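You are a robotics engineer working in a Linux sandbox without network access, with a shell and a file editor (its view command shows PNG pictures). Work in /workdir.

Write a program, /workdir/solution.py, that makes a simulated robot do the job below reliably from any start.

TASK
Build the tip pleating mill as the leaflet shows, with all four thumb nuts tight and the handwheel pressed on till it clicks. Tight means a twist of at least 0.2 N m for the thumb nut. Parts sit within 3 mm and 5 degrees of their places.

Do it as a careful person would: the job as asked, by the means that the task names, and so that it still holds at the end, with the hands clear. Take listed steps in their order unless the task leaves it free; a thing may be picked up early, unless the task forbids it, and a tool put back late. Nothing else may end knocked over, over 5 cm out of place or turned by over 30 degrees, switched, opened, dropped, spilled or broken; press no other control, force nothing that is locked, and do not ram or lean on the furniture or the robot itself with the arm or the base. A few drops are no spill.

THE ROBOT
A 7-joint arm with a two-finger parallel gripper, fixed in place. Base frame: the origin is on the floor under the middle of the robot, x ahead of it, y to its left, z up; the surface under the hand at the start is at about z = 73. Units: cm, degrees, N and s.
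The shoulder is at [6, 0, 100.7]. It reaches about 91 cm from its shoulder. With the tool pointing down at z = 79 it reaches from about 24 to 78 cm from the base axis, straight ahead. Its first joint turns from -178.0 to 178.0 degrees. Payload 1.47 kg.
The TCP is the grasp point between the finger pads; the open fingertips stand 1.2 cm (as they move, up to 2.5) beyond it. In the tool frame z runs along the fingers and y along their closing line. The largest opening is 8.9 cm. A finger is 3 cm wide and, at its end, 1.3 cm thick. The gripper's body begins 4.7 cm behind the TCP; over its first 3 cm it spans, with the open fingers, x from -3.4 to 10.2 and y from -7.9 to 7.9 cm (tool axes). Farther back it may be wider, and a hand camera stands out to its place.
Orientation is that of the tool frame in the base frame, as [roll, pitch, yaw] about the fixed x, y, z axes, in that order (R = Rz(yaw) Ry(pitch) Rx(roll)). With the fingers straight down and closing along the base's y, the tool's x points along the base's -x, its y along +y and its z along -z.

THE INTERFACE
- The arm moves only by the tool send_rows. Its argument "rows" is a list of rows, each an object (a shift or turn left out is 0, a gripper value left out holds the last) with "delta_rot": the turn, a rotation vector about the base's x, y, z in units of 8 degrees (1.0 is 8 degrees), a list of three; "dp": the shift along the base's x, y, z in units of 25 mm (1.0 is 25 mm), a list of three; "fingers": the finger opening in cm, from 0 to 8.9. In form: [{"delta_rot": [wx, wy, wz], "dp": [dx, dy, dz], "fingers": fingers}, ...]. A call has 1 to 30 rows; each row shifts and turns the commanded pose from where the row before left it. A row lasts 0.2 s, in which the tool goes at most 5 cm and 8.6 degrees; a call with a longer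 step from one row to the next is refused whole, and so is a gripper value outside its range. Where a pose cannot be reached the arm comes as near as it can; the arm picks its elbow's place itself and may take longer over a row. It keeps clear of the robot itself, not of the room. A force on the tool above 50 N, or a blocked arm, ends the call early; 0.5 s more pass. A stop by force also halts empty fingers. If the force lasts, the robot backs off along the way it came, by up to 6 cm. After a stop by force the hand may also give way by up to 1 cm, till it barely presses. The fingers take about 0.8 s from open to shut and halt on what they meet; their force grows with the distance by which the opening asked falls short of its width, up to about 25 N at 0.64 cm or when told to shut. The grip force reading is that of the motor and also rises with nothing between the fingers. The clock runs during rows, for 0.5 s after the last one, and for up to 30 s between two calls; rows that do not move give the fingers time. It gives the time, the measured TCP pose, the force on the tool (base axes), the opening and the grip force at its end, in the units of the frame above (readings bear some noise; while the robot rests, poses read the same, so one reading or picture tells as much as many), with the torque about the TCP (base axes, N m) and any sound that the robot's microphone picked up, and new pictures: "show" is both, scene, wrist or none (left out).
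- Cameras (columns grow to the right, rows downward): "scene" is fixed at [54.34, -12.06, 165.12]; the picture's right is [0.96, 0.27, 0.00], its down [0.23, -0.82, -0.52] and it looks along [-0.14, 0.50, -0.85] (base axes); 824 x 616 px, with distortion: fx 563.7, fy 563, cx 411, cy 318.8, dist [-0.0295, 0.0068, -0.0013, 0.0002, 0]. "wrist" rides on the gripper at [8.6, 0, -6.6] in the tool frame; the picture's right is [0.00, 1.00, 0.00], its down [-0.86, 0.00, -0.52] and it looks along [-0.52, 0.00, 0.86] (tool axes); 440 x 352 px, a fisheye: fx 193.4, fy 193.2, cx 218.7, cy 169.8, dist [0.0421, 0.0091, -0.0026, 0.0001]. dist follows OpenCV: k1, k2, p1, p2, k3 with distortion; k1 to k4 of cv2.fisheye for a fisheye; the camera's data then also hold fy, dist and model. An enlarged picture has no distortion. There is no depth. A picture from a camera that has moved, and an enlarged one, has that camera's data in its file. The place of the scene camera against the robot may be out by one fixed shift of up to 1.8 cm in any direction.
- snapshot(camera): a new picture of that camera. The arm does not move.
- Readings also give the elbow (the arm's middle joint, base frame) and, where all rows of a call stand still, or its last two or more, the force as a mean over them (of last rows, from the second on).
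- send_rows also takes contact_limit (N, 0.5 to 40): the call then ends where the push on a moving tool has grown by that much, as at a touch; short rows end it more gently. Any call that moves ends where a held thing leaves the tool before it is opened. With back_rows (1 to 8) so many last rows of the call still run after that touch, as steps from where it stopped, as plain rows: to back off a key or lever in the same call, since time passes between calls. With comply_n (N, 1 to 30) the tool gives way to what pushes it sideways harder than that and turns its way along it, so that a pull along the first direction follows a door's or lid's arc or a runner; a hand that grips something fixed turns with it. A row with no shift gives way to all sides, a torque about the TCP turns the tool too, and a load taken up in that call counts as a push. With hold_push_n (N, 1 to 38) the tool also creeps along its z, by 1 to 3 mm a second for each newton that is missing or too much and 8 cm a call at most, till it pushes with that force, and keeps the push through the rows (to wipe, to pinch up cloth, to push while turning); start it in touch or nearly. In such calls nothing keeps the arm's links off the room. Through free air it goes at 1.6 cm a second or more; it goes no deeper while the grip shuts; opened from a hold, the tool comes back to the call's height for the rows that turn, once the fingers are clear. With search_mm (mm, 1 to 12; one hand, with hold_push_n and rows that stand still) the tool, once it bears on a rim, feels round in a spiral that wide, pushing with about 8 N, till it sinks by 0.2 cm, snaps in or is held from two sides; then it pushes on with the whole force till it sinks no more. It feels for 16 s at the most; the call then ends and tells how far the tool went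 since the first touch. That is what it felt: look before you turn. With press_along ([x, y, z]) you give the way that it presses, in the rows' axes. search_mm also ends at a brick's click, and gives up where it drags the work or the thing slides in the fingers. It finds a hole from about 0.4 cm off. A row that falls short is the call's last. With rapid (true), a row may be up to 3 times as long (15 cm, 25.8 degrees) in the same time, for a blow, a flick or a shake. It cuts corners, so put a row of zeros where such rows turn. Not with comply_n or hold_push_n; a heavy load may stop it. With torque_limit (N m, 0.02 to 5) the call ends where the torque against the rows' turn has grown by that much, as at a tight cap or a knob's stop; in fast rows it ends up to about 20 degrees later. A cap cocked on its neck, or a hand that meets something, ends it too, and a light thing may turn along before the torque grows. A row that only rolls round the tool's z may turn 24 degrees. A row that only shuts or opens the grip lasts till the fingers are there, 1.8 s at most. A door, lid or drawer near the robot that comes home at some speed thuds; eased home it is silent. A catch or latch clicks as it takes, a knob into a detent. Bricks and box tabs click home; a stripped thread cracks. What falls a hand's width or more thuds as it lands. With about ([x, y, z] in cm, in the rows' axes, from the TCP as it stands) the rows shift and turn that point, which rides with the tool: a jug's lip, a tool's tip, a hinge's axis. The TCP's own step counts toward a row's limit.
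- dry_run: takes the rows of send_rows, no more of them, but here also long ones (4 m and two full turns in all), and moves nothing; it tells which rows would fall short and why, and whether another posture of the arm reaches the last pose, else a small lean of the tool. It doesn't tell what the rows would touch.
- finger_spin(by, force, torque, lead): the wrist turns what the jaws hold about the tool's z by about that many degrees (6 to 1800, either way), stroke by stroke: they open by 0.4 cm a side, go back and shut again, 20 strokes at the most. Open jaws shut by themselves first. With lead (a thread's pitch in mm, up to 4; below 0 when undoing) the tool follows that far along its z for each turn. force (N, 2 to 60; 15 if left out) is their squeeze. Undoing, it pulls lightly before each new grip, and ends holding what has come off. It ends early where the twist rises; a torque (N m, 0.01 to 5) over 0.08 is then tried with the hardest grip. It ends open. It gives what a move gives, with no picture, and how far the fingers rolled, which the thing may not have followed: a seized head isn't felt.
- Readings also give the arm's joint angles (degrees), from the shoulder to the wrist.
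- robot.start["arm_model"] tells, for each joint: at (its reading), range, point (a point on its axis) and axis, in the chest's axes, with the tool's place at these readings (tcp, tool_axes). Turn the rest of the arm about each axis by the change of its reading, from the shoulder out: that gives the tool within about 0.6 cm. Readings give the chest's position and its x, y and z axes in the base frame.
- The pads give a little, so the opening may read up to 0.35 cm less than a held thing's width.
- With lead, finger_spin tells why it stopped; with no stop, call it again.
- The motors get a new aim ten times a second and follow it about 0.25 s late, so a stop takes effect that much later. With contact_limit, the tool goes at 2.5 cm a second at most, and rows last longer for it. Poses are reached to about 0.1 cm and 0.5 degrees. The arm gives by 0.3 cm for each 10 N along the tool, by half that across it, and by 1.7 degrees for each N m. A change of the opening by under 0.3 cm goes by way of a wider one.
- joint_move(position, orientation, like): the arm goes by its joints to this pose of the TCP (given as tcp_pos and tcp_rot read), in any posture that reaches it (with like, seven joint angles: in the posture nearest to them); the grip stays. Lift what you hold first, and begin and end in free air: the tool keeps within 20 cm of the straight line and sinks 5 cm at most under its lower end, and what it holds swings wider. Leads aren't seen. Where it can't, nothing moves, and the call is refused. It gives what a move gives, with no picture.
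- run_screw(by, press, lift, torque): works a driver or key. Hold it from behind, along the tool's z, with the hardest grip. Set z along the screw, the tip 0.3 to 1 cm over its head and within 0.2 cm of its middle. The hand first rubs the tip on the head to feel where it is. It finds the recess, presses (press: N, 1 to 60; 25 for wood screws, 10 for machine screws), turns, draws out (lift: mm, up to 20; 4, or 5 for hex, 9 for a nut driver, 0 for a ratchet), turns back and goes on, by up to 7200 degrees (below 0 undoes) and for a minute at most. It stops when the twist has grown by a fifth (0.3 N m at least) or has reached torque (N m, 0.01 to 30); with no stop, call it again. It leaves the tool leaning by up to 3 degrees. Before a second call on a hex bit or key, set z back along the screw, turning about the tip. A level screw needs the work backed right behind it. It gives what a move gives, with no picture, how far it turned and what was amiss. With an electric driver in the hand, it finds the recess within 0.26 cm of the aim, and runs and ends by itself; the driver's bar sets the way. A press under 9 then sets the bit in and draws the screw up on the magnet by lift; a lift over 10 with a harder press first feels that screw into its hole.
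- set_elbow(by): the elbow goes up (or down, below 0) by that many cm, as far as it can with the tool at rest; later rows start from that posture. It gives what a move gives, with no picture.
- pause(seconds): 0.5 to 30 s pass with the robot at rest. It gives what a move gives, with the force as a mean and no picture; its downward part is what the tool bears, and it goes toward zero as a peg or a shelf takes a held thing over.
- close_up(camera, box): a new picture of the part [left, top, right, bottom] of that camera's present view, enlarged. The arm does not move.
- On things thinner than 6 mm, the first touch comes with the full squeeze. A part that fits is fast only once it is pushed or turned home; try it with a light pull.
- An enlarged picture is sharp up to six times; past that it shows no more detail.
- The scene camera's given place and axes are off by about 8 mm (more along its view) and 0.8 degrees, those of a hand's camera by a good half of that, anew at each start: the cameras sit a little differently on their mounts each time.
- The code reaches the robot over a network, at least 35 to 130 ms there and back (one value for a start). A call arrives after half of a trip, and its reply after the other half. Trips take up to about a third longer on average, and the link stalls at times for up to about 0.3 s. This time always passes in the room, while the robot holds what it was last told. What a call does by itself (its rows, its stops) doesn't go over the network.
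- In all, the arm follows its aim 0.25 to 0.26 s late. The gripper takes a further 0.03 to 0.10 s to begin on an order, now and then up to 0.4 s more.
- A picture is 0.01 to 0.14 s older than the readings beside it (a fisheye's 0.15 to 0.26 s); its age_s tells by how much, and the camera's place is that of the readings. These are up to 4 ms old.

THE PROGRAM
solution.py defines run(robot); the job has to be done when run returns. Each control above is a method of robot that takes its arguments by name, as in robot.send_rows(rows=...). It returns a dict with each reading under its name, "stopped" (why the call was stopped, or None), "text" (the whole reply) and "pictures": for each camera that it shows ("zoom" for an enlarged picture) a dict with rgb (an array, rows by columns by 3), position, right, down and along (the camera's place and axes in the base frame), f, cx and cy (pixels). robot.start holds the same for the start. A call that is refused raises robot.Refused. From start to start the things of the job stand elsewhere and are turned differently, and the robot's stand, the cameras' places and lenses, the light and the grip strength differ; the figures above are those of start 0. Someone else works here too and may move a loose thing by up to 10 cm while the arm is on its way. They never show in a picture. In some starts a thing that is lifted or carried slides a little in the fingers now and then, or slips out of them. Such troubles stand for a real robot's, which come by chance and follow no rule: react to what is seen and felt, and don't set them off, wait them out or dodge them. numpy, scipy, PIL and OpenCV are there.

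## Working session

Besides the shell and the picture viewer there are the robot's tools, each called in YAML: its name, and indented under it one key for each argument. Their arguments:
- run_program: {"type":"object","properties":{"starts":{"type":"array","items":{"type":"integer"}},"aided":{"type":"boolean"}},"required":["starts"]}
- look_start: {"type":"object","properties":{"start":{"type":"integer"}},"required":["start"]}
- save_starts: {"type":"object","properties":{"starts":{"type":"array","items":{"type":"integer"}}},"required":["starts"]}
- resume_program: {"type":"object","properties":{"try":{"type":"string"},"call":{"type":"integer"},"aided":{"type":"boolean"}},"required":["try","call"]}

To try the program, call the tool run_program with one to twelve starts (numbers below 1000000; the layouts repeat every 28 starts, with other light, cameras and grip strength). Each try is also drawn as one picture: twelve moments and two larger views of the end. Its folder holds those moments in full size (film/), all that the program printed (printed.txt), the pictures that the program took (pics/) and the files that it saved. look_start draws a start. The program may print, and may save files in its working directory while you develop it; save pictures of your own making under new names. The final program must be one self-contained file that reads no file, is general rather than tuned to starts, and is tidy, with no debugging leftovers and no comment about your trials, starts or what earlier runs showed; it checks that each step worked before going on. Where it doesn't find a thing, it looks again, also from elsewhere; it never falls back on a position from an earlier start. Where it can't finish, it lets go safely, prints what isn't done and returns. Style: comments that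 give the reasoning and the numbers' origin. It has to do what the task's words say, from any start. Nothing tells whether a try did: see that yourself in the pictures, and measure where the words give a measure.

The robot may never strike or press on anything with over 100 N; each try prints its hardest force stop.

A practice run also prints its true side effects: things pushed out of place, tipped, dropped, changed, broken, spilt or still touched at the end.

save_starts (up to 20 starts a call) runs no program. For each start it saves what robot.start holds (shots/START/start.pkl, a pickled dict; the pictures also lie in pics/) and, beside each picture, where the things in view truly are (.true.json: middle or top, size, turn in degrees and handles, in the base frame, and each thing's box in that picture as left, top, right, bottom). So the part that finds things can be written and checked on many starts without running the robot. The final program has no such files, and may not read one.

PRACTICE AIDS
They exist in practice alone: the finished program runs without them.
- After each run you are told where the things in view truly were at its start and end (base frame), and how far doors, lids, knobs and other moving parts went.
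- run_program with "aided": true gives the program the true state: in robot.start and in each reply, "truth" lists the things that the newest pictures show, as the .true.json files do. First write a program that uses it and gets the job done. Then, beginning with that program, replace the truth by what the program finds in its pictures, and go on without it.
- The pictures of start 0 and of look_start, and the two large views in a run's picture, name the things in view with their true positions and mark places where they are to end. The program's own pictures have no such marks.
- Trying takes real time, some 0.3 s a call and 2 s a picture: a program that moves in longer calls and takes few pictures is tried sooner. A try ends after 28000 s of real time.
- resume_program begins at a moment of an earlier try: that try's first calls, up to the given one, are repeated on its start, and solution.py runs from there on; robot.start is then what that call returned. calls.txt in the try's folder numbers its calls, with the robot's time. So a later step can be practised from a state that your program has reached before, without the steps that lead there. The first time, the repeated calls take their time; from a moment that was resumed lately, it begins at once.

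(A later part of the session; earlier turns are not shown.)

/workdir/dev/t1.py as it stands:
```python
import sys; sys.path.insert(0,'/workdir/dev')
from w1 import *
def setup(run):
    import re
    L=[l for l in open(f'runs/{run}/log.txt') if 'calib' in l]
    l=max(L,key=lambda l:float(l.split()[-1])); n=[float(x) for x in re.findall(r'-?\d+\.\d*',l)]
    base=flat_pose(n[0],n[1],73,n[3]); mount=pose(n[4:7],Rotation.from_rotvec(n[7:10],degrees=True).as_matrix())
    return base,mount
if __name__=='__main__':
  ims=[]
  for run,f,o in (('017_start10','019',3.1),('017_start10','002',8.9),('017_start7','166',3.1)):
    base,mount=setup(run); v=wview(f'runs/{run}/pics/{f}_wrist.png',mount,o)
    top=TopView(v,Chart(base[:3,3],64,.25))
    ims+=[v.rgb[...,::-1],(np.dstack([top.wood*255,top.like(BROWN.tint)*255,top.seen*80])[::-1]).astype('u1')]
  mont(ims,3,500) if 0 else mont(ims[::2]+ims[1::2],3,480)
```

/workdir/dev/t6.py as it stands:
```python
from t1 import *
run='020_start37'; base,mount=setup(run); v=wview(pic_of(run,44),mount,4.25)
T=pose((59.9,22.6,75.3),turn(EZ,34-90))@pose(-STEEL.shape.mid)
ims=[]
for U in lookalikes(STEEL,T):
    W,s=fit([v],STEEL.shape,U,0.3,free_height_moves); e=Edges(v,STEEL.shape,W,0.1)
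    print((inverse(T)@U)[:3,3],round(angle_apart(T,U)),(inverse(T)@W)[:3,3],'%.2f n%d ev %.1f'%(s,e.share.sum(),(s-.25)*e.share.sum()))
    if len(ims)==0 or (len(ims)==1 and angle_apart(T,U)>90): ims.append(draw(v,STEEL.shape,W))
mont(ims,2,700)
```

View /workdir/pics/m.png

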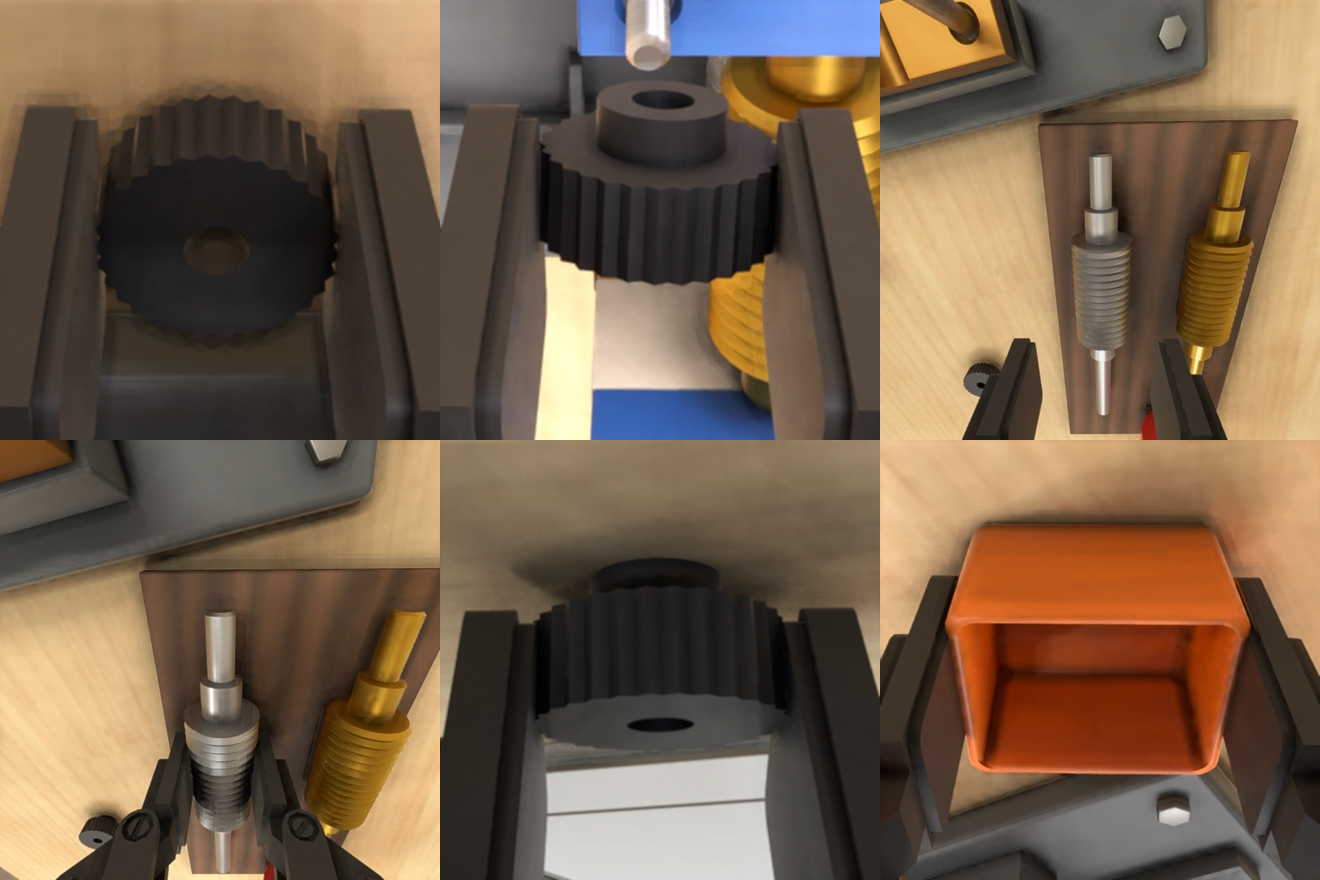

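```bash
cd /workdir; python dev/t6.py
```

```text
[0. 0. 0.] 0 [ 0.005 -0.001 -0.065] 0.44 n143 ev 27.1
[-0.5  0.   0. ] 0 [ 0.098  0.023 -1.116] 0.36 n145 ev 16.2
[0.5 0.  0. ] 0 [-0.008 -0.001 -0.044] 0.44 n143 ev 26.9
[-1.  0.  0.] 0 [-1.149  0.008  0.354] 0.30 n145 ev 7.7
[1. 0. 0.] 0 [ 1.726 -0.081 -1.996] 0.34 n142 ev 13.1
[0. 0. 0.] 180 [-0.038 -0.09   0.013] 0.49 n144 ev 34.6
[0.5 0.  0. ] 180 [ 0.713 -0.147 -0.797] 0.35 n144 ev 14.2
[-0.5  0.   0. ] 180 [ 0.204 -0.22  -0.855] 0.37 n146 ev 17.9
[1. 0. 0.] 180 [ 1.368 -0.267 -1.191] 0.34 n144 ev 13.6
[-1.  0.  0.] 180 [-0.647 -0.199 -0.842] 0.28 n147 ev 4.8
```

View /workdir/pics/m.png

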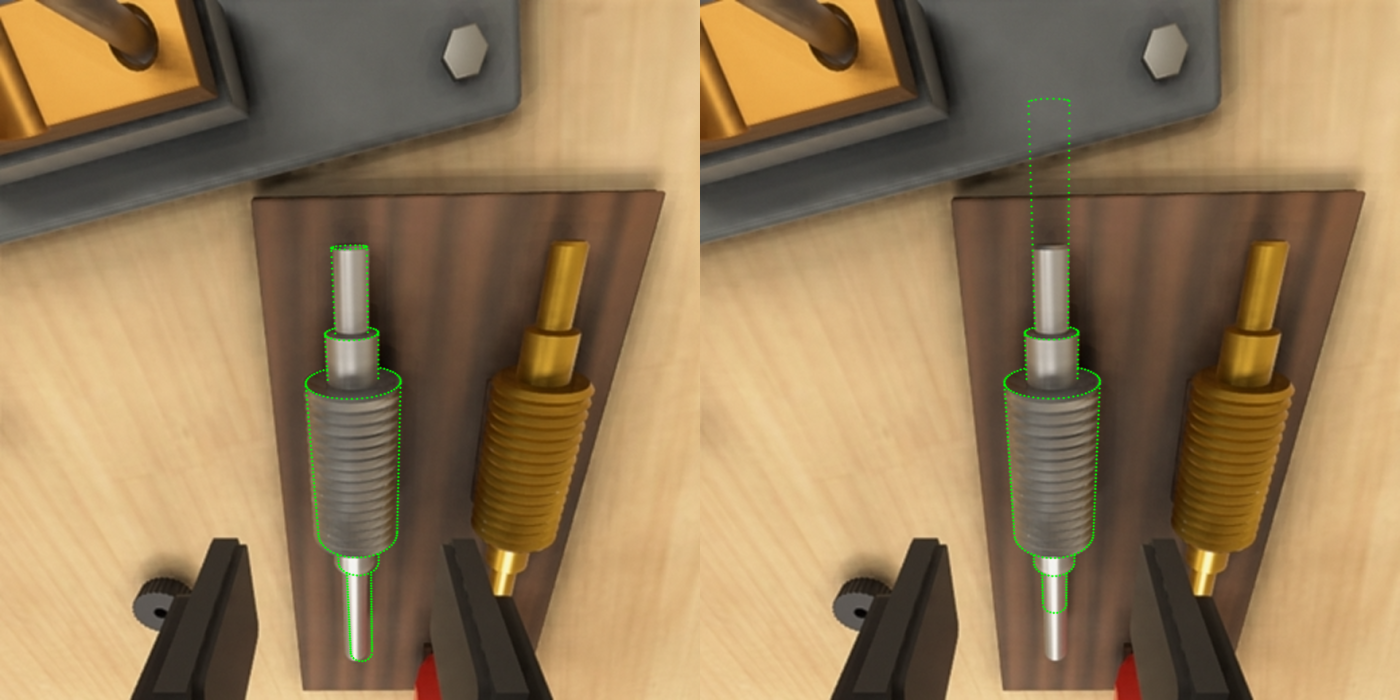

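```bash
cd /workdir; ls; wc -l src/*; cat build.sh; cat dev/ed.py
```

```text
__pycache__
build.sh
dev
pics
runs
shots
solution.py
src
src_v1
src_v2
start0
  230 src/10_geometry.py
  176 src/20_kit.py
  168 src/30_views.py
  180 src/40_arm.py
  187 src/50_finding.py
  205 src/55_bench.py
  189 src/60_planning.py
  192 src/65_looking.py
  306 src/70_job.py
 1833 total
cd /workdir; if [ "$1" = final ]; then cat src/*.py > solution.py; else cat src/*.py dev/hooks.py | sed "s/@DROP@/${1:-0}/" > solution.py; fi; python -m py_compile solution.py
def sub(p,a,b,n=1):
    p='/workdir/src/'+p if not p.startswith('dev') else '/workdir/'+p
    s=open(p).read(); assert s.count(a)>=1,(p,a); open(p,'w').write(s.replace(a,b) if n==0 else s.replace(a,b,n))
def between(p,a,b,new):
    p='/workdir/src/'+p if not p.startswith('dev') else '/workdir/'+p
    s=open(p).read(); i=s.index(a); j=s.index(b,i) if b else len(s); open(p,'w').write(s[:i]+new+s[j:])
G,K,V,A,F,B,P,L,J='10_geometry.py 20_kit.py 30_views.py 40_arm.py 50_finding.py 55_bench.py 60_planning.py 65_looking.py 70_job.py'.split()
H='dev/hooks.py'
```

```bash
cd /workdir; cat src/10_geometry.py src/20_kit.py
```

```text
import contextlib
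import functools
import itertools

import cv2
import numpy as np
from scipy import fft
from scipy.ndimage import maximum_filter1d
from scipy.spatial.transform import Rotation

# ----------------------------------------------------------------------------
# Poses and solids.  Lengths are in cm; a pose is a 4 x 4 matrix.
# ----------------------------------------------------------------------------
EX, EY, EZ = np.eye(3)


def unit(v):
    return v / np.maximum(np.linalg.norm(v, axis=-1, keepdims=True), 1e-12)


def turn(axis, degrees):
    return cv2.Rodrigues(np.radians(degrees) * unit(np.asarray(axis, float)))[0]


def turn_vector(R):
    """The rotation vector of R, in degrees."""
    return Rotation.from_matrix(R).as_rotvec(degrees=True)


def pose(p=(0, 0, 0), R=np.eye(3)):
    T = np.eye(4)
    T[:3, :3], T[:3, 3] = R, p
    return T


def flat_pose(x, y, z, yaw):
    return pose((x, y, z), turn(EZ, yaw))


def inverse(T):
    return pose(-T[:3, :3].T @ T[:3, 3], T[:3, :3].T)


def apply(T, points):
    return np.asarray(points, float) @ T[:3, :3].T + T[:3, 3]


def shifted(T, by):
    return pose(T[:3, 3] + by, T[:3, :3])


def bearing(v):
    return float(np.degrees(np.arctan2(v[1], v[0])))


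def heading(degrees):
    return np.array([np.cos(np.radians(degrees)), np.sin(np.radians(degrees)), 0.0])


def wrap(degrees):
    return (degrees + 180.0) % 360.0 - 180.0


def angle_apart(A, B):
    """The turn between two poses (or between many), in degrees."""
    return np.degrees(np.arccos(np.clip(((A * B)[..., :3, :3].sum((-1, -2)) - 1) / 2, -1, 1)))


def angle_between(a, b):
    return float(np.degrees(np.arccos(np.clip(unit(a) @ unit(b), -1, 1))))


class Box:
    """A box between two corners, along the axes of its owner; all edges but the top ones may be rounded."""

    def __init__(self, lo, hi, rounding=0.0):
        lo, hi = np.minimum(lo, hi).astype(float), np.maximum(lo, hi).astype(float)
        self.mid, self.half, self.rounding = (lo + hi) / 2, (hi - lo) / 2, rounding

    def distance(self, p):
        d = np.abs(p - self.mid) - self.half
        return np.linalg.norm(np.maximum(d, 0), axis=-1) + np.minimum(d.max(-1), 0)

    def hides(self, eye, p, grow):
        """Which of the sight lines from eye to the points p pass through it."""
        d, half = p - eye, self.half + grow - 0.3 * self.rounding
        d = np.where(np.abs(d) < 1e-9, 1e-9, d)
        a, b = (self.mid - half - eye) / d, (self.mid + half - eye) / d
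        return np.maximum(np.minimum(a, b).max(-1), 0) < np.minimum(np.maximum(a, b).min(-1), 1)

    def corners(self):
        return self.mid + self.half * np.array(list(itertools.product((-1, 1), repeat=3)))

    def skin(self, step):
        grid = np.stack(np.meshgrid(*[np.linspace(-h, h, int(2 * h / step) + 2) for h in self.half]), -1).reshape(-1, 3)
        return self.mid + grid[(np.abs(grid) > self.half - 1e-6).any(1)]

    def edges(self, eye, step):
        out = []
        for k in range(3):
            i, j = (k + 1) % 3, (k + 2) % 3
            for si, sj in itertools.product((-1, 1), repeat=2):
                u, v, along = si * np.eye(3)[i], sj * np.eye(3)[j], np.eye(3)[k]
                a = self.mid + (u + v) * self.half
                faces = [n for n in (u, v) if n @ (eye - a) > 0]
                if self.rounding and (u + v)[2] <= 0:
                    # A rounded edge shows only as an outline, where the sight line grazes it.
                    grazed = unit(np.cross(along, eye - a))
                    a += self.rounding * (grazed * np.sign(grazed @ (u + v)) - u - v)
                    faces *= len(faces) == 1
                if faces:
                    along = along * (self.half[k] - self.rounding)
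                    out.append(line(a - along, a + along, step))
        return out


class Rod:
    """A cylinder along axis 0, 1 or 2 of its owner, from lo to hi on that axis."""

    def __init__(self, axis, at, radius, lo, hi):
        self.k, self.others = axis, [i for i in range(3) if i != axis]
        self.radius, self.half = radius, abs(hi - lo) / 2
        self.mid = np.zeros(3)
        self.mid[self.others], self.mid[axis] = at, (lo + hi) / 2

    def distance(self, p):
        q = p - self.mid
        a, b = np.linalg.norm(q[..., self.others], axis=-1) - self.radius, np.abs(q[..., self.k]) - self.half
        return np.hypot(np.maximum(a, 0), np.maximum(b, 0)) + np.minimum(np.maximum(a, b), 0)

    def hides(self, eye, p, grow):
        o, d = eye - self.mid, p - eye
        d = np.where(np.abs(d) < 1e-9, 1e-9, d)
        o2, d2 = o[self.others], d[:, self.others]
        a, b = (d2 * d2).sum(1), d2 @ o2
        disc = b * b - a * (o2 @ o2 - (self.radius + grow) ** 2)
        root = np.sqrt(np.maximum(disc, 0))
        s, t = (-self.half - grow - o[self.k]) / d[:, self.k], (self.half + grow - o[self.k]) / d[:, self.k]
        enter = np.maximum(np.maximum((-b - root) / a, np.minimum(s, t)), 0)
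        leave = np.minimum(np.minimum((-b + root) / a, np.maximum(s, t)), 1)
        return (disc > 0) & (enter < leave)

    def corners(self):
        axis = np.eye(3)[self.k]
        return np.vstack([ring(self.mid + s * self.half * axis, self.k, self.radius, self.radius * 0.39)[0]
                          for s in (-1, 1)])

    def skin(self, step):
        rings = [(h, self.radius) for h in np.linspace(-self.half, self.half, int(2 * self.half / step) + 2)]
        rings += [(h, r) for h in (-self.half, self.half) for r in np.arange(0, self.radius, step)]
        return np.vstack([ring(self.mid + h * np.eye(3)[self.k], self.k, r, step)[0] for h, r in rings])

    def edges(self, eye, step):
        axis, o = np.eye(3)[self.k], eye - self.mid
        across = o - o[self.k] * axis
        far = np.linalg.norm(across)
        out = []
        for s in (-1, 1):
            centre = self.mid + s * self.half * axis
            p, t = ring(centre, self.k, self.radius, step)
            seen = (((eye - p) * (p - centre)).sum(1) > 0) | (s * o[self.k] > self.half)
            out.append((p[seen], t[seen]))
            if far > self.radius * 1.05:
                c = self.radius / far
                side = self.radius * (c * unit(across) + s * np.sqrt(1 - c * c) * np.cross(axis, unit(across)))
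                out.append(line(self.mid + side - self.half * axis, self.mid + side + self.half * axis, step))
        return out


def line(a, b, step):
    """Points along a straight edge, and their tangents."""
    a, b = np.asarray(a, float), np.asarray(b, float)
    n = max(1, int(round(np.linalg.norm(b - a) / step)))
    return a + np.outer((np.arange(n) + 0.5) / n, b - a), np.tile(unit(b - a), (n, 1))


def ring(centre, axis, radius, step):
    """Points along a round edge, and their tangents."""
    n = max(12, int(round(2 * np.pi * radius / step)))
    a = 2 * np.pi * np.arange(n) / n
    u, v = np.eye(3)[(axis + 1) % 3], np.eye(3)[(axis + 2) % 3]
    return (centre + radius * (np.outer(np.cos(a), u) + np.outer(np.sin(a), v)),
            np.outer(-np.sin(a), u) + np.outer(np.cos(a), v))


def rim(centre, axis, side, radius):
    """A mark: the rim of a hole in the face that looks along side * axis."""
    return (*ring(np.array(centre, float), axis, radius, 0.08), side * np.eye(3)[axis])


class Shape:
    """A thing as solids, less its grooves, with marks on its faces.

    A mark is (points, tangents, the face's normal).  Solids in `plain` hide and
    block, but have no edges to be fitted.
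    """

    def __init__(self, solids, marks=(), grooves=(), plain=()):
        self.solids, self.marks, self.grooves = list(solids), list(marks), list(grooves)
        self.all = self.solids + list(plain)
        self.hulls = [s.corners() for s in self.all]
        self.corners = np.vstack(self.hulls)
        self.mid = (self.corners.min(0) + self.corners.max(0)) / 2
        self.size = np.linalg.norm(self.corners - self.mid, axis=1).max()

    @functools.lru_cache(None)
    def skin(self, step):
        """Points all over its surface, no more than `step` apart."""
        return np.vstack([s.skin(step) for s in self.all])

    def distance(self, p):
        return np.min([s.distance(p) for s in self.all], axis=0)

    def apart(self, A, B):
        """The farthest that a point of it moves between two poses."""
        return np.linalg.norm(apply(A, self.corners) - apply(B, self.corners), axis=1).max()

    def hides(self, eye, p, grow):
        return np.any([s.hides(eye, p, grow) for s in self.all], axis=0)

    def edges(self, eye, step):
        """Points and tangents of the edges that are seen from eye (own axes)."""
        out = [e for s in self.solids for e in s.edges(eye, step)]
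        for groove in self.grooves:
            out = [(p[groove.distance(p) > 0.1], t[groove.distance(p) > 0.1]) for p, t in out]
        marks = [mark for mark in self.marks if unit(eye - mark[0][0]) @ mark[2] > 0.25]
        p, t = (np.vstack([e[k] for e in out + marks]) for k in (0, 1))
        # A mark may lie a little under its face, which then must not hide it.
        keep = ~self.hides(eye, np.vstack([e[0] for e in out] + [m[0] + 0.15 * m[2] for m in marks]), -0.01)
        return p[keep], t[keep]


# ----------------------------------------------------------------------------
# The kit and the hand.  All sizes were measured in enlarged pictures from
# several sides.  The mill's axes: z up from the bench, x along the rollers
# toward the handwheel, y from the feed guide toward the catch tray.
# ----------------------------------------------------------------------------
BENCH_HEIGHT = 73.0         # as the task gives it; checked with the hand camera
SIDES = (-1, 1)
STUD_X, STUD_Y, STUD_TOP = 5.6, 2.8, 11.35
PLATE_TOP, PLINTH_TOP, POST_TOP, PIN_TOP = 1.2, 3.6, 6.05, 7.15
STUDS = [(i * STUD_X, j * STUD_Y) for j in SIDES[::-1] for i in SIDES]
POSTS = [(-1.9, -5.2), (-1.9, -8.8)]
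SHAFT_END = 10.0

WOOD_TINT = ((-0.07, 0.07), (-0.09, 0.09), (-0.8, 0.5))      # see TopView for what a tint is
UPRIGHT = np.eye(3)


class Pinch:
    """Two faces to grip by: their middle, the closing axis, their distance, how far the fingertips may go
    past the middle, how much less this hold is liked than the best, and how far it may move off the middle."""

    def __init__(self, middle, axis, width, depths=(1.0, 0.6, 0.3, 0.0), cost=0.0, room=(0, 0, 0)):
        self.middle, self.axis, self.width = np.array(middle, float), axis, width
        self.depths, self.cost, self.room = depths, cost, np.array(room)


class Kind:
    """A kind of thing.

    alike: the turns (about `pivot`) that leave it as it was.  rests: the ways that it can lie,
    first the one it has in the mill.  sway: the tilt from which it still falls back into each.
    """

    def __init__(self, name, shape, tint, pinches=(), alike=(UPRIGHT,), pivot=(0, 0, 0), rests=(UPRIGHT,), sway=(0,)):
        self.name, self.shape, self.tint, self.pinches, self.sway = name, shape, tint, pinches, np.array(sway)
        self.alike = np.array([pose(pivot, R) @ inverse(pose(pivot)) for R in alike])
        self.rests = [pose((0, 0, -(shape.corners @ R[2]).min()), R) for R in rests]
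        self.ups = np.array([(rest @ self.alike)[:, 2, :3] for rest in self.rests])     # the vertical in its axes

    def nearest_rest(self, T):
        """Which of its rests a pose (or each of many) is nearest to, and the tilt from it."""
        cosines = np.einsum("...i,rai->...ra", T[..., 2, :3], self.ups).max(-1)
        return cosines.argmax(-1), np.degrees(np.arccos(np.clip(cosines.max(-1), -1, 1)))

    def settled(self, T, level):
        """The pose that it falls into from T, on a surface at that level."""
        ups = self.ups.reshape(-1, 3) @ T[:3, :3].T
        up = ups[ups[:, 2].argmax()]
        T = moved(T, [swing(unit(np.cross(up, EZ)), apply(T, self.shape.mid))], [np.radians(angle_between(up, EZ))])
        return shifted(T, (level - apply(T, self.shape.corners)[:, 2].min()) * EZ)


def round_about(axis):
    return [turn(axis, a) for a in range(0, 360, 15)]


def block_kind(name, height, grooves, tint):
    """A bearing block along y, standing on z = 0, with its two holes and its half bearings."""
    body = Box((-0.89, -3.79, 0), (0.89, 3.79, height))
    marks = [rim((0, s * STUD_Y, z), 2, side, 0.34) for s in SIDES for z, side in ((0.12, -1), (height - 0.12, 1))]
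    for z, s in itertools.product(grooves, SIDES):
        p, t, normal = rim((s * 0.89, 0, z), 0, s, 0.53)
        within = body.distance(p) < 1e-6
        marks += [(p[within], t[within], normal),
                  (*line((-0.89, s * 0.53, z), (0.89, s * 0.53, z), 0.12), EZ if z else -EZ)]
    shape = Shape([body], marks, [Rod(0, (0, z), 0.53, -1, 1) for z in grooves])
    middle, alike, rests = (0, 0, height / 2), [UPRIGHT, turn(EZ, 180)], [UPRIGHT, turn(EY, 90)]
    if len(grooves) == 2:
        alike += [turn(EX, 180), turn(EY, 180)]
    else:
        rests += [turn(EY, 180)]
    pinches = [Pinch(middle, 0, 1.8, room=(0, 3, height / 2 - 0.75)), Pinch(middle, 1, 7.6, cost=1.5),
               Pinch(middle, 2, height, cost=1.0, room=(0, 3, 0))]
    sway = [30, 30, 30] if height < 2.5 else [15, 30]       # it topples at atan(width / height)
    return Kind(name, shape, tint, pinches, alike, middle, rests, sway)


def roller_kind(name, right_end, tint):
    shape = Shape([Rod(0, (0, 0), 1.5, -3, 3), Rod(0, (0, 0), 0.8, -4.5, 4.5), Rod(0, (0, 0), 0.49, -6.83, right_end)])
    ends = [UPRIGHT, turn(EZ, 180)] if right_end == 6.83 else [UPRIGHT]
    return Kind(name, shape, tint, [Pinch((0, 0, 0), 1, 2.95, (1.0, 0.7), room=(1.5, 0, 0))],
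                [E @ R for E in ends for R in round_about(EX)])


BASE = Kind("base", Shape(
    [Box((-7.95, -11.45, 0), (7.95, 10.95, PLATE_TOP)), Box((1.42, -7.78, PLATE_TOP), (2.38, -6.22, POST_TOP))]
    + [Box((s * 4.53, -3.96, PLATE_TOP), (s * 6.67, 3.96, PLINTH_TOP)) for s in SIDES]
    + [Box((s * 2.96, 4.28, PLATE_TOP), (s * 3.24, 10.12, 1.88)) for s in SIDES]
    + [Box((s * 1.0, y, PLATE_TOP), (s * 2.96, y + 0.28, 1.88)) for s in SIDES for y in (4.28, 9.84)]
    + [Rod(2, at, 0.29, PLINTH_TOP, STUD_TOP) for at in STUDS]
    + [Rod(2, at, 0.79, PLATE_TOP, POST_TOP) for at in POSTS]
    + [Rod(2, at, 0.29, POST_TOP, PIN_TOP) for at in POSTS]), ((-0.4, -0.08), (-0.55, -0.15), (-1.8, -0.35)))
UPRIGHTS = Shape(BASE.shape.solids[1:])
BOARD = Kind("board", Shape([Box((-11.5, -6, 0), (11.5, 6, 0.75))]), ((0.0, 0.22), (-0.22, 0.08), (-1.6, -0.4)))

BROWN = block_kind("brown block", 1.5, [1.5], ((0.1, 0.45), (0.2, 1.1), (-1.5, -0.2)))
WHITE = block_kind("white block", 3.0, [0, 3.0], ((-0.25, -0.03), (-0.35, -0.09), (-0.6, 0.7)))
BLUE = block_kind("blue block", 2.0, [0], ((-1.3, -0.27), (-1.4, -0.48), (-1.8, 0.2)))
STEEL = roller_kind("steel roller", 9.94, ((-0.3, -0.03), (-0.42, -0.13), (-1.5, 0.7)))
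BRASS = roller_kind("brass roller", 6.83, ((-0.07, 0.36), (0.25, 1.7), (-1.8, 0.5)))
NUT = Kind("thumb nut",
           Shape([Rod(2, (0, 0), 1.26, 0.38, 1.5)], [rim((0, 0, 1.5), 2, 1, 0.33), rim((0, 0, 0), 2, -1, 0.7)],
                 plain=[Rod(2, (0, 0), 0.7, 0, 0.38)]),
           ((-0.35, 0.03), (-0.55, -0.08), (-2.8, -0.45)),
           [Pinch((0, 0, 0.94), 0, 2.58, (0.6, 0.3)), Pinch((0, 0, 0.6), 0, 2.58, (0.6, 0.3), cost=1.5),
            Pinch((0, 0, 0.75), 2, 1.5, (1.0, 0.6), cost=1.0)],
           round_about(EZ), rests=[UPRIGHT, turn(EX, 90), turn(EX, 180)], sway=[30, 15, 30])
WHEEL = Kind("handwheel",
             Shape([Rod(0, (0, 0), 2.49, 0, 1.38), Rod(0, (0, 0), 2.41, 1.38, 1.78)],
                   [rim((0, 0, 0), 0, -1, 0.67)], plain=[Rod(0, (0, 0), 1.7, 1.78, 2.08)]),
             ((0.62, 2.5), (-0.5, 0.22), (-2.6, -0.1)),
             [Pinch((0.7, 0, 0), 1, 5.0, (1.0, 0.7)), Pinch((1.2, 0, 0), 1, 5.0, (0.7, 0.4), cost=2.0)],
             round_about(EX), rests=[UPRIGHT, turn(EY, -90), turn(EY, 90)], sway=[0, 30, 30])
TRAY = Kind("catch tray",
            Shape([Box((-2.8, -2.5, 0), (2.8, 2.5, 3), rounding=0.4)],
                  [(*line((s * 2.52, -2, 3), (s * 2.52, 2, 3), 0.15), EZ) for s in SIDES]
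                  + [(*line((-2.3, s * 2.22, 3), (2.3, s * 2.22, 3), 0.15), EZ) for s in SIDES]),
            ((0.27, 1.0), (0.25, 1.9), (-1.8, 0.1)),
            [Pinch((0, 0, 1.8), 0, 5.6, room=(0, 1.3, 0.7)), Pinch((0, 0, 1.8), 1, 5.0, room=(1.5, 0, 0.7))],
            [UPRIGHT, turn(EZ, 180)], rests=[UPRIGHT, turn(EX, 90), turn(EY, 90), turn(EX, 180)],
            sway=[45, 15, 15, 30])
GUIDE = Kind("feed guide",
             Shape([Box((-2.8, -4.2, 0), (2.8, 4.2, 0.48)), Box((-1.09, -4.2, 0.48), (-0.31, 2.96, 2.07))],
                   [rim((-1.92, y, z), 2, side, 0.4) for y in (1.0, -2.6) for z, side in ((0, -1), (0.48, 1))]),
             ((-0.08, 0.18), (0.35, 2.2), (-0.7, 0.5)),
             [Pinch((-0.7, -0.6, 1.65), 0, 0.8, room=(0, 2.5, 0)), Pinch((-0.7, -0.62, 1.5), 1, 7.16, cost=1.5),
              Pinch((0, 0, 0.6), 1, 8.4, cost=4.0), Pinch((0, 0, 0.3), 0, 5.6, cost=5.0, room=(0, 2.5, 0))],
             # Upside down it lies on its rib and on one of its long edges.
             rests=[UPRIGHT, turn(EY, 180 - 27), turn(EY, 180 + 43)], sway=[70, 0, 0])

# The leaflet's steps in their order: what goes where in the mill's axes.
SHAFT_HEIGHT = 5.1
STEPS = ([(BROWN, (s * STUD_X, 0, PLINTH_TOP)) for s in SIDES] + [(STEEL, (0, 0, SHAFT_HEIGHT))]
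         + [(WHITE, (s * STUD_X, 0, SHAFT_HEIGHT)) for s in SIDES] + [(BRASS, (0, 0, 8.1))]
         + [(BLUE, (s * STUD_X, 0, 8.1)) for s in SIDES] + [(NUT, (*at, 10.1)) for at in STUDS]
         + [(WHEEL, (8.6, 0, SHAFT_HEIGHT)), (TRAY, (0, 7.2, PLATE_TOP)), (GUIDE, (0, -6.2, POST_TOP))])

WIDEST = 8.9
# The hand camera's place in the tool frame, as the pictures' data give it.
CAMERA = pose((8.63, 0, -6.62), np.column_stack([EY, unit(np.array([-0.8562, 0, -0.5167])),
                                                 unit(np.array([-0.5167, 0, 0.8562]))]))


def tip_length(opening):
    """How far the fingertips stand beyond the TCP: they swing on 5.5 cm links (fitted to touches of the bench)."""
    return np.sqrt(5.5 ** 2 - (opening / 2 - 0.9) ** 2) - 2.98


def finger_solids(opening, tip):
    h = opening / 2
    out = []
    for s in SIDES:
        out += [Box((-1.55, s * h, tip - 4.7), (1.55, s * (h + 0.75), tip)),                  # pad
                Box((-0.85, s * (h + 0.7), tip - 4.7), (0.85, s * (h + 1.4), tip - 1.0)),     # its backing
                Box((-1.45, s * min(h + 0.2, 3.0), -4.7), (1.45, s * (h + 1.6), tip - 4.0)),  # inner link
                Box((-1.1, s * (h + 1.4), -4.9), (1.1, s * (h + 3.3), min(tip - 4.9, -3.0)))]  # knuckle
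    return out


HAND_BODY = [Box((-2.9, -5.3, -7.5), (2.9, 5.3, -4.7)), Box((-3.9, -5.3, -16), (3.9, 5.3, -7.5)),
             Box((-0.7, -8.7, -9.5), (0.7, 8.7, -4.7)), Box((-5.8, -1.8, -12.5), (-3, 1.8, -7.5)),
             Box((-4.6, -4.6, -30), (4.6, 4.6, -16))]
CAMERA_BODY = [Box((7.5, -1.4, -10.5), (11.2, 1.4, -6.4)), Box((3, -0.7, -13.5), (8.5, 0.7, -8.8))]


@functools.lru_cache(None)
def hand_shape(width, play=0.0):
    """The hand round a thing of that width, the fingers opened by `play` but as long as when shut on it."""
    return Shape(finger_solids(min(width + play, WIDEST), tip_length(width)) + HAND_BODY + CAMERA_BODY)


def hand_screen(opening):
    """What of the hand stands in the hand camera's view."""
    return Shape(finger_solids(opening, tip_length(opening)) + HAND_BODY[:3])
```

```bash
cd /workdir; cat src/30_views.py src/40_arm.py
```

```text
# ----------------------------------------------------------------------------
# Pictures, and fitting shapes to their edges
# ----------------------------------------------------------------------------
class View:
    """One picture with its camera.  `mount` is the camera's error, as a pose in its own axes."""

    def __init__(self, picture, mount=np.eye(4), hand=None):
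        self.rgb = np.ascontiguousarray(picture["rgb"])
        self.height, self.width = self.rgb.shape[:2]
        axes = np.column_stack([picture["right"], picture["down"], picture["along"]])
        self.given = pose(picture["position"], Rotation.from_matrix(axes).as_matrix())
        self.f = np.array([picture["f"], picture.get("fy", picture["f"])])
        self.c = np.array([picture["cx"], picture["cy"]])
        self.dist, self.model = picture.get("dist"), picture.get("model")
        self.hand = hand        # (shape, pose) of the gripper, which hides things
        self.smooth = None
        self.set_mount(mount)

    def set_mount(self, mount):
        self.T = self.given @ mount
        self.eye = self.T[:3, 3]

    def to_pixels(self, q):
        """Pixels of points given in the camera's axes; far outside where they can't be seen."""
        if self.model == "fisheye":
            r = np.maximum(np.hypot(q[..., 0], q[..., 1]), 1e-9)
            a = np.arctan2(r, q[..., 2])
            bent = a * np.polyval([*self.dist[::-1], 1], a * a)
            m, seen = q[..., :2] * (bent / r)[..., None], a < 1.05    # the lens' circle ends at 60 degrees
        else:
            m = q[..., :2] / np.maximum(q[..., 2:], 1e-3)
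            r2 = (m * m).sum(-1)
            seen = (q[..., 2] > 0.5) & (r2 < 6)
            if self.model == "radial":
                k1, k2, p1, p2, k3 = self.dist
                x, y = m[..., 0], m[..., 1]
                seen &= r2 < 1.5
                m = m * (1 + r2 * (k1 + r2 * (k2 + r2 * k3)))[..., None] + np.stack(
                    [2 * p1 * x * y + p2 * (r2 + 2 * x * x), p1 * (r2 + 2 * y * y) + 2 * p2 * x * y], -1)
        return np.where(seen[..., None], m * self.f + self.c, -1e4)

    def project(self, points):
        return self.to_pixels((np.asarray(points, float) - self.eye) @ self.T[:3, :3])

    def inside(self, px, border=0):
        return ((px[..., 0] >= border) & (px[..., 0] <= self.width - 1 - border)
                & (px[..., 1] >= border) & (px[..., 1] <= self.height - 1 - border))

    def hidden(self, points, screens=()):
        """Which points lie behind the gripper or one of the (shape, pose) screens."""
        out = np.zeros(len(points), bool)
        for shape, T in [*screens, *([self.hand] if self.hand else [])]:
            back = inverse(T)
            out |= shape.hides(apply(back, self.eye), apply(back, points), 0.03)
        return out

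    def colours(self, px):
        if self.smooth is None:
            self.smooth = cv2.GaussianBlur(self.rgb.astype(np.float32), (0, 0), 0.7)
        px = px.astype(np.float32)
        return cv2.remap(self.smooth, px[..., 0], px[..., 1], cv2.INTER_LINEAR, borderMode=cv2.BORDER_REPLICATE)


class Edges:
    """The edges of a posed shape in one view, and the colour steps found across them."""
    KEPT = 5        # steps kept for each point

    def __init__(self, view, shape, T, reach, screens=(), step=0.3):
        self.view = view
        local, tangent = shape.edges(apply(inverse(T), view.eye), step)
        p = apply(T, local)
        px = view.project(p)
        keep = view.inside(px, 4) & ~view.hidden(p, screens)
        self.p, self.px, self.tangent = p[keep], px[keep], tangent[keep] @ T[:3, :3].T
        self.count = len(self.p)
        if not self.count:
            return
        along = view.project(self.p + 0.01 * self.tangent) - self.px
        self.scale = view.f[0] / np.linalg.norm(self.p - view.eye, axis=1)          # pixels per cm
        # An edge that is seen end on crowds its points together; they count for less.
        self.share = np.minimum(np.linalg.norm(along, axis=1) / (0.01 * self.scale), 1)
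        along = unit(along)
        self.normal = along[:, ::-1] * [1, -1]
        n = int(np.clip(reach * self.scale.mean(), 4, 50))
        across = np.arange(-n - 1, n + 2)
        grid = self.px[:, None] + across[None, :, None] * self.normal[:, None]
        profile = np.mean([view.colours(grid + s * along[:, None]) for s in (-1.5, 0, 1.5)], axis=0)
        # A step counts by its size against the brightness, so that dark faces count too.
        slope = np.linalg.norm(profile[:, 2:] - profile[:, :-2], axis=2)
        slope /= np.sqrt(profile[:, 1:-1].mean(axis=(1, 2))[:, None] + 20)
        a, b, c = slope[:, :-2], slope[:, 1:-1], slope[:, 2:]
        peak = (b >= a) & (b > c) & (b > 0.3)
        offset = across[2:-2] + np.where(peak, (a - c) / np.minimum(2 * (a - 2 * b + c), -1e-6), 0)
        strength = np.where(peak, b / (b + 1.5), 0)
        best = np.argsort(-strength * np.exp(-(offset / n) ** 2), axis=1)[:, :self.KEPT]
        self.offset, self.strength = np.take_along_axis(offset, best, 1), np.take_along_axis(strength, best, 1)

    def rates(self, moves):
        """How fast each point crosses its edge (pixels) with each of the small moves."""
        return np.column_stack([((self.view.project(self.p + 1e-3 * apply(m, self.p)) - self.px)
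                                 * self.normal).sum(1) * 1e3 for m in moves])

    def support(self, spread=0.05):
        """0 to 1: how well the edges lie on steps of the picture."""
        sigma = np.maximum(spread * self.scale, 1.0)
        near = (self.strength * np.exp(-0.5 * (self.offset / sigma[:, None]) ** 2)).max(1)
        return float(np.average(near, weights=self.share))


class Outline:
    """A thing's edges just as one picture shows them.  In later fits it stands in for the
    shape, whose small faults (chamfers, roundings) then don't read as a move.

    The edges are sought round the pose `fitted`, and kept in the axes of the pose T.
    """

    def __init__(self, view, shape, fitted, T):
        self.size, e = shape.size, Edges(view, shape, fitted, 0.3, step=0.15)
        self.p = self.tangent = np.zeros((0, 3))
        if e.count:
            pull = e.strength * np.exp(-0.5 * (e.offset / (0.12 * e.scale[:, None])) ** 2)
            offset, keep = e.offset[np.arange(e.count), pull.argmax(1)], (pull.max(1) > 0.25) & (e.share > 0.3)
            across = unit(np.cross(e.tangent, e.p - view.eye))
            rate = ((view.project(e.p + 0.01 * across) - e.px) * e.normal).sum(1) / 0.01
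            self.p = apply(inverse(T), (e.p + across * (offset / rate)[:, None])[keep])
            self.tangent = e.tangent[keep] @ T[:3, :3]

    def edges(self, eye, step):
        return self.p, self.tangent


def settle_edges(edges, rates, wide, narrow, stiffness, at=0.0):
    """The amounts of some small moves that bring edges onto their steps.

    Each point is drawn to the steps near it, and `near` shrinks from wide to
    narrow (cm).  stiffness holds each amount toward -at.
    """
    J = np.vstack(rates)
    offset, strength, scale, share = (np.concatenate([getattr(e, k) for e in edges])
                                      for k in ("offset", "strength", "scale", "share"))
    x = np.zeros(J.shape[1])
    for spread in np.geomspace(wide, narrow, 14):
        sigma = np.maximum(spread * scale, 0.9)
        gap = offset - (J @ x)[:, None]
        w = strength * np.exp(-0.5 * (gap / sigma[:, None]) ** 2)
        total = w.sum(1)
        pull, weight = (w * gap).sum(1) / (total + 1e-9), share * total / (total + 0.3) / sigma ** 2
        x += np.linalg.solve(J.T @ (J * weight[:, None]) + np.diag(stiffness), J.T @ (weight * pull) - stiffness * (x + at))
    return x


def slide(direction):
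    """The small move of one cm along a direction."""
    return pose(direction, np.zeros((3, 3)))


def swing(axis, about):
    """The small move of one radian about an axis through a point."""
    W = np.cross(np.eye(3), axis)
    return pose(-W @ about, W)


def moved(T, moves, amounts):
    m = sum(a * m for a, m in zip(amounts, moves))
    R = cv2.Rodrigues(np.array([m[2, 1], m[0, 2], m[1, 0]]))[0]
    return pose(T[:3, 3] + apply(m, T[:3, 3]), R @ T[:3, :3])


# ----------------------------------------------------------------------------
# The arm
# ----------------------------------------------------------------------------
def pointing_down(azimuth):
    """The tool's axes with the fingers down and the camera toward that bearing."""
    x = heading(azimuth)
    return np.column_stack([x, np.cross(-EZ, x), -EZ])


class Arm:
    """Sends poses as rows, keeps track of the commanded pose, and takes pictures."""
    ROW_CM, ROW_DEGREES = 2.5, 8.0      # the rows' units

    def __init__(self, robot):
        self.robot = robot
        self.mount = np.eye(4)          # the hand camera's mounting error, once it is known
        self.note(robot.start)
        self.aim = self.tool.copy()
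        model = robot.start["arm_model"]
        shoulder, _, _, elbow, _, wrist, flange = np.array(model["point"])
        self.shoulder = shoulder + robot.start["chest position"]
        self.stretch = np.linalg.norm(elbow - shoulder) + np.linalg.norm(wrist - elbow)
        z = np.array(model["axis"][6])
        self.hand_length = (np.array(model["tcp"]) - wrist) @ z
        self.wrist_offset = np.linalg.norm(np.cross(flange - wrist, z))

    def note(self, reply):
        self.reply = reply
        self.tool = pose(reply["tcp_pos"], Rotation.from_euler("xyz", reply["tcp_rot"], degrees=True).as_matrix())
        self.opening = reply["opening"]
        self.force = np.array(reply.get("mean force", reply["contact_force"]))

    def wrist(self, T):
        """Where the forearm ends at a pose of the tool (or at many)."""
        z = T[..., :3, 2]
        flange = T[..., :3, 3] - self.hand_length * z
        back = self.shoulder - flange
        return flange + self.wrist_offset * unit(back - (back * z).sum(-1, keepdims=True) * z)

    def slack(self, T):
        """By how much the arm could stretch further at a pose; below 0 it is out of reach."""
        return self.stretch - np.linalg.norm(self.wrist(T) - self.shoulder, axis=-1)

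    def spin(self, T):
        """The angle of the last joint at a pose: 0 with the camera on the side away from the robot."""
        x, y, outward = T[..., :3, 0], T[..., :3, 1], (self.wrist(T) - self.shoulder) * [1, 1, 0]
        return np.degrees(np.arctan2((outward * y).sum(-1), (outward * x).sum(-1)))

    def unfold(self, T):
        """A pose as bearing, radius and height from the shoulder, lean (2), and spin of the last joint."""
        d = T[:3, 3] - self.shoulder
        R = turn(EZ, -bearing(d)) @ T[:3, :3]
        lean = unit(np.cross(-EZ, R[:, 2])) * angle_between(-EZ, R[:, 2])
        upright = Rotation.from_rotvec(-lean, degrees=True).as_matrix() @ R
        return np.array([bearing(d), np.hypot(d[0], d[1]), d[2], lean[0], lean[1], bearing(upright[:, 0])])

    def fold(self, q):
        R = turn(EZ, q[0]) @ Rotation.from_rotvec([q[3], q[4], 0], degrees=True).as_matrix() @ pointing_down(q[5])
        return pose(self.shoulder + q[1] * heading(q[0]) + q[2] * EZ, R)

    def drawn_in(self, T, spare=0.7):
        """The pose, brought toward the shoulder as far as it takes to reach it."""
        inward = -unit((T[:3, 3] - self.shoulder) * [1, 1, 0])
        for _ in range(4):
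            T = shifted(T, inward * max(0.0, spare - self.slack(T)))
        return T

    def line(self, a, b, step=3.5):
        """Poses on the way from a to b that keep 33 cm from the robot's axis and never turn the
        last joint through its stop."""
        qa, qb = self.unfold(a), self.unfold(b)
        last_joint = -self.reply["joint angles"][6]
        qa[5] = last_joint + wrap(qa[5] - last_joint)
        d = qb - qa
        angle = abs(wrap(d[0]) + d[5]) + np.hypot(d[3], d[4]) + np.radians(abs(wrap(d[0]))) * np.hypot(qa[3], qa[4])
        n = int(np.ceil(max(np.linalg.norm(b[:3, 3] - a[:3, 3]) / step, angle / 7.0, 1)))
        poses = []
        for t in np.linspace(0, 1, n + 1):
            p, q = (1 - t) * a[:3, 3] + t * b[:3, 3] - self.shoulder, qa + t * d
            q[:2] = bearing(p), max(np.hypot(p[0], p[1]), min(33, qa[1], qb[1]))
            poses.append(self.fold(q))
        return poses

    @staticmethod
    def straight(a, b, step=3.5, degrees=7.5):
        w = turn_vector(b[:3, :3] @ a[:3, :3].T)
        n = int(np.ceil(max(np.linalg.norm(b[:3, 3] - a[:3, 3]) / step, np.linalg.norm(w) / degrees, 1)))
        return [pose(a[:3, 3] + t * (b[:3, 3] - a[:3, 3]),
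                     Rotation.from_rotvec(t * w, degrees=True).as_matrix() @ a[:3, :3])
                for t in np.arange(1, n + 1) / n]

    def rows(self, poses):
        rows, last = [], self.aim
        for T in poses:
            w = turn_vector(T[:3, :3] @ last[:3, :3].T)
            rows.append({"dp": ((T[:3, 3] - last[:3, 3]) / self.ROW_CM).tolist(),
                         "delta_rot": (w / self.ROW_DEGREES).tolist()})
            last = T
        return rows

    def follow(self, poses, fingers=None, rest=0, **options):
        """Go through the poses.  Returns why the arm stopped on the way, or None."""
        # A row may go 5 cm and 8.6 degrees at most.
        poses = poses[:1] + [T for a, b in zip(poses, poses[1:]) for T in self.straight(a, b, 4.8, 8.4)] + poses[-1:] * rest
        while poses:
            poses = self.straight(self.aim, poses[0], 4.8, 8.4) + poses[1:]
            part, poses = poses[:30], poses[30:]
            rows = self.rows(part)
            if fingers is not None:
                rows[0]["fingers"] = float(fingers)
            self.note(self.robot.send_rows(rows=rows, **options))
            self.track(part[-1], 0.15 if np.abs([row["dp"] for row in rows[-4:]]).max() > 0.25 else 0.4)
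            if self.reply["stopped"]:
                return self.reply["stopped"]
        return None

    def track(self, wanted, trust):
        """Update the commanded pose, which drifts by some 0.04 cm a call.  The arm ends a slow move 0.05 cm
        from it and a fast one up to 0.3 cm, so a reading is trusted in part; after a stop it is all there is."""
        off, w = self.tool[:3, 3] - wanted[:3, 3], turn_vector(self.tool[:3, :3] @ wanted[:3, :3].T)
        near = not self.reply["stopped"] and np.linalg.norm(off) < 0.7
        self.aim = pose(wanted[:3, 3] + (trust if near else 1) * off,
                        Rotation.from_rotvec(w * (0.2 if near and np.linalg.norm(w) < 0.8 else 1),
                                             degrees=True).as_matrix() @ wanted[:3, :3])

    def is_at(self, T, within=0.35):
        return np.linalg.norm(self.tool[:3, 3] - T[:3, 3]) < within and angle_apart(self.tool, T) < 2

    def heard(self, sound):
        return any(line.startswith("heard") and sound in line for line in self.reply["text"].splitlines())

    def move(self, T, step=3.5, **options):
        return self.follow(self.straight(self.aim, T, step), **options)

    def grip(self, opening):
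        self.note(self.robot.send_rows(rows=[{"fingers": float(opening)}]))
        return self.opening

    def feel_for_hole(self, way, force):
        """Bear along a way and feel round for 0.4 cm till the held thing sinks in."""
        self.note(self.robot.send_rows(rows=[{}] * 5, hold_push_n=force, search_mm=4, press_along=way.tolist()))
        # The arm has given way to the force that is left: 0.03 cm a newton along the tool, half of it across.
        R = self.tool[:3, :3]
        self.aim = shifted(self.tool, -R @ ([0.015, 0.015, 0.03] * (self.force @ R)))

    def spin_fingers(self, **arguments):
        self.note(self.robot.finger_spin(**arguments))
        self.aim = self.tool.copy()

    def raise_elbow(self):
        """The elbow wanders sideways as the hand turns; the reckoning of reach and room takes it to be on top."""
        outward = unit((self.wrist(self.tool) - self.shoulder) * [1, 1, 0])
        if abs(np.cross(outward, self.reply["elbow"] - self.shoulder)[2]) > 10:
            self.note(self.robot.set_elbow(by=20))

    def wait(self, seconds=0.6):
        self.note(self.robot.pause(seconds=seconds))

    def view(self, picture):
        tool = View(picture).given @ inverse(CAMERA)
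        view = View(picture, self.mount, (hand_screen(self.opening), tool))
        view.tool = tool
        return view

    def look(self):
        """The hand camera's whole picture."""
        return self.view(self.robot.snapshot(camera="wrist")["pictures"]["wrist"])

    def look_at(self, points, margin=5):
        """An enlarged picture of the hand camera round some points; None if they are out of view."""
        lens = View(self.robot.start["pictures"]["wrist"])
        px = lens.to_pixels(apply(inverse(self.tool @ CAMERA @ self.mount), points))
        px = px[lens.inside(px, 2)]
        if len(px) < 0.5 * len(points):
            return None
        mid, half = (px.min(0) + px.max(0)) / 2, np.maximum((px.max(0) - px.min(0)) / 2 + margin, 30)
        box = np.concatenate([np.maximum(mid - half, 0), np.minimum(mid + half, [lens.width, lens.height])])
        return self.view(self.robot.close_up(camera="wrist", box=box.tolist())["pictures"]["zoom"])
```

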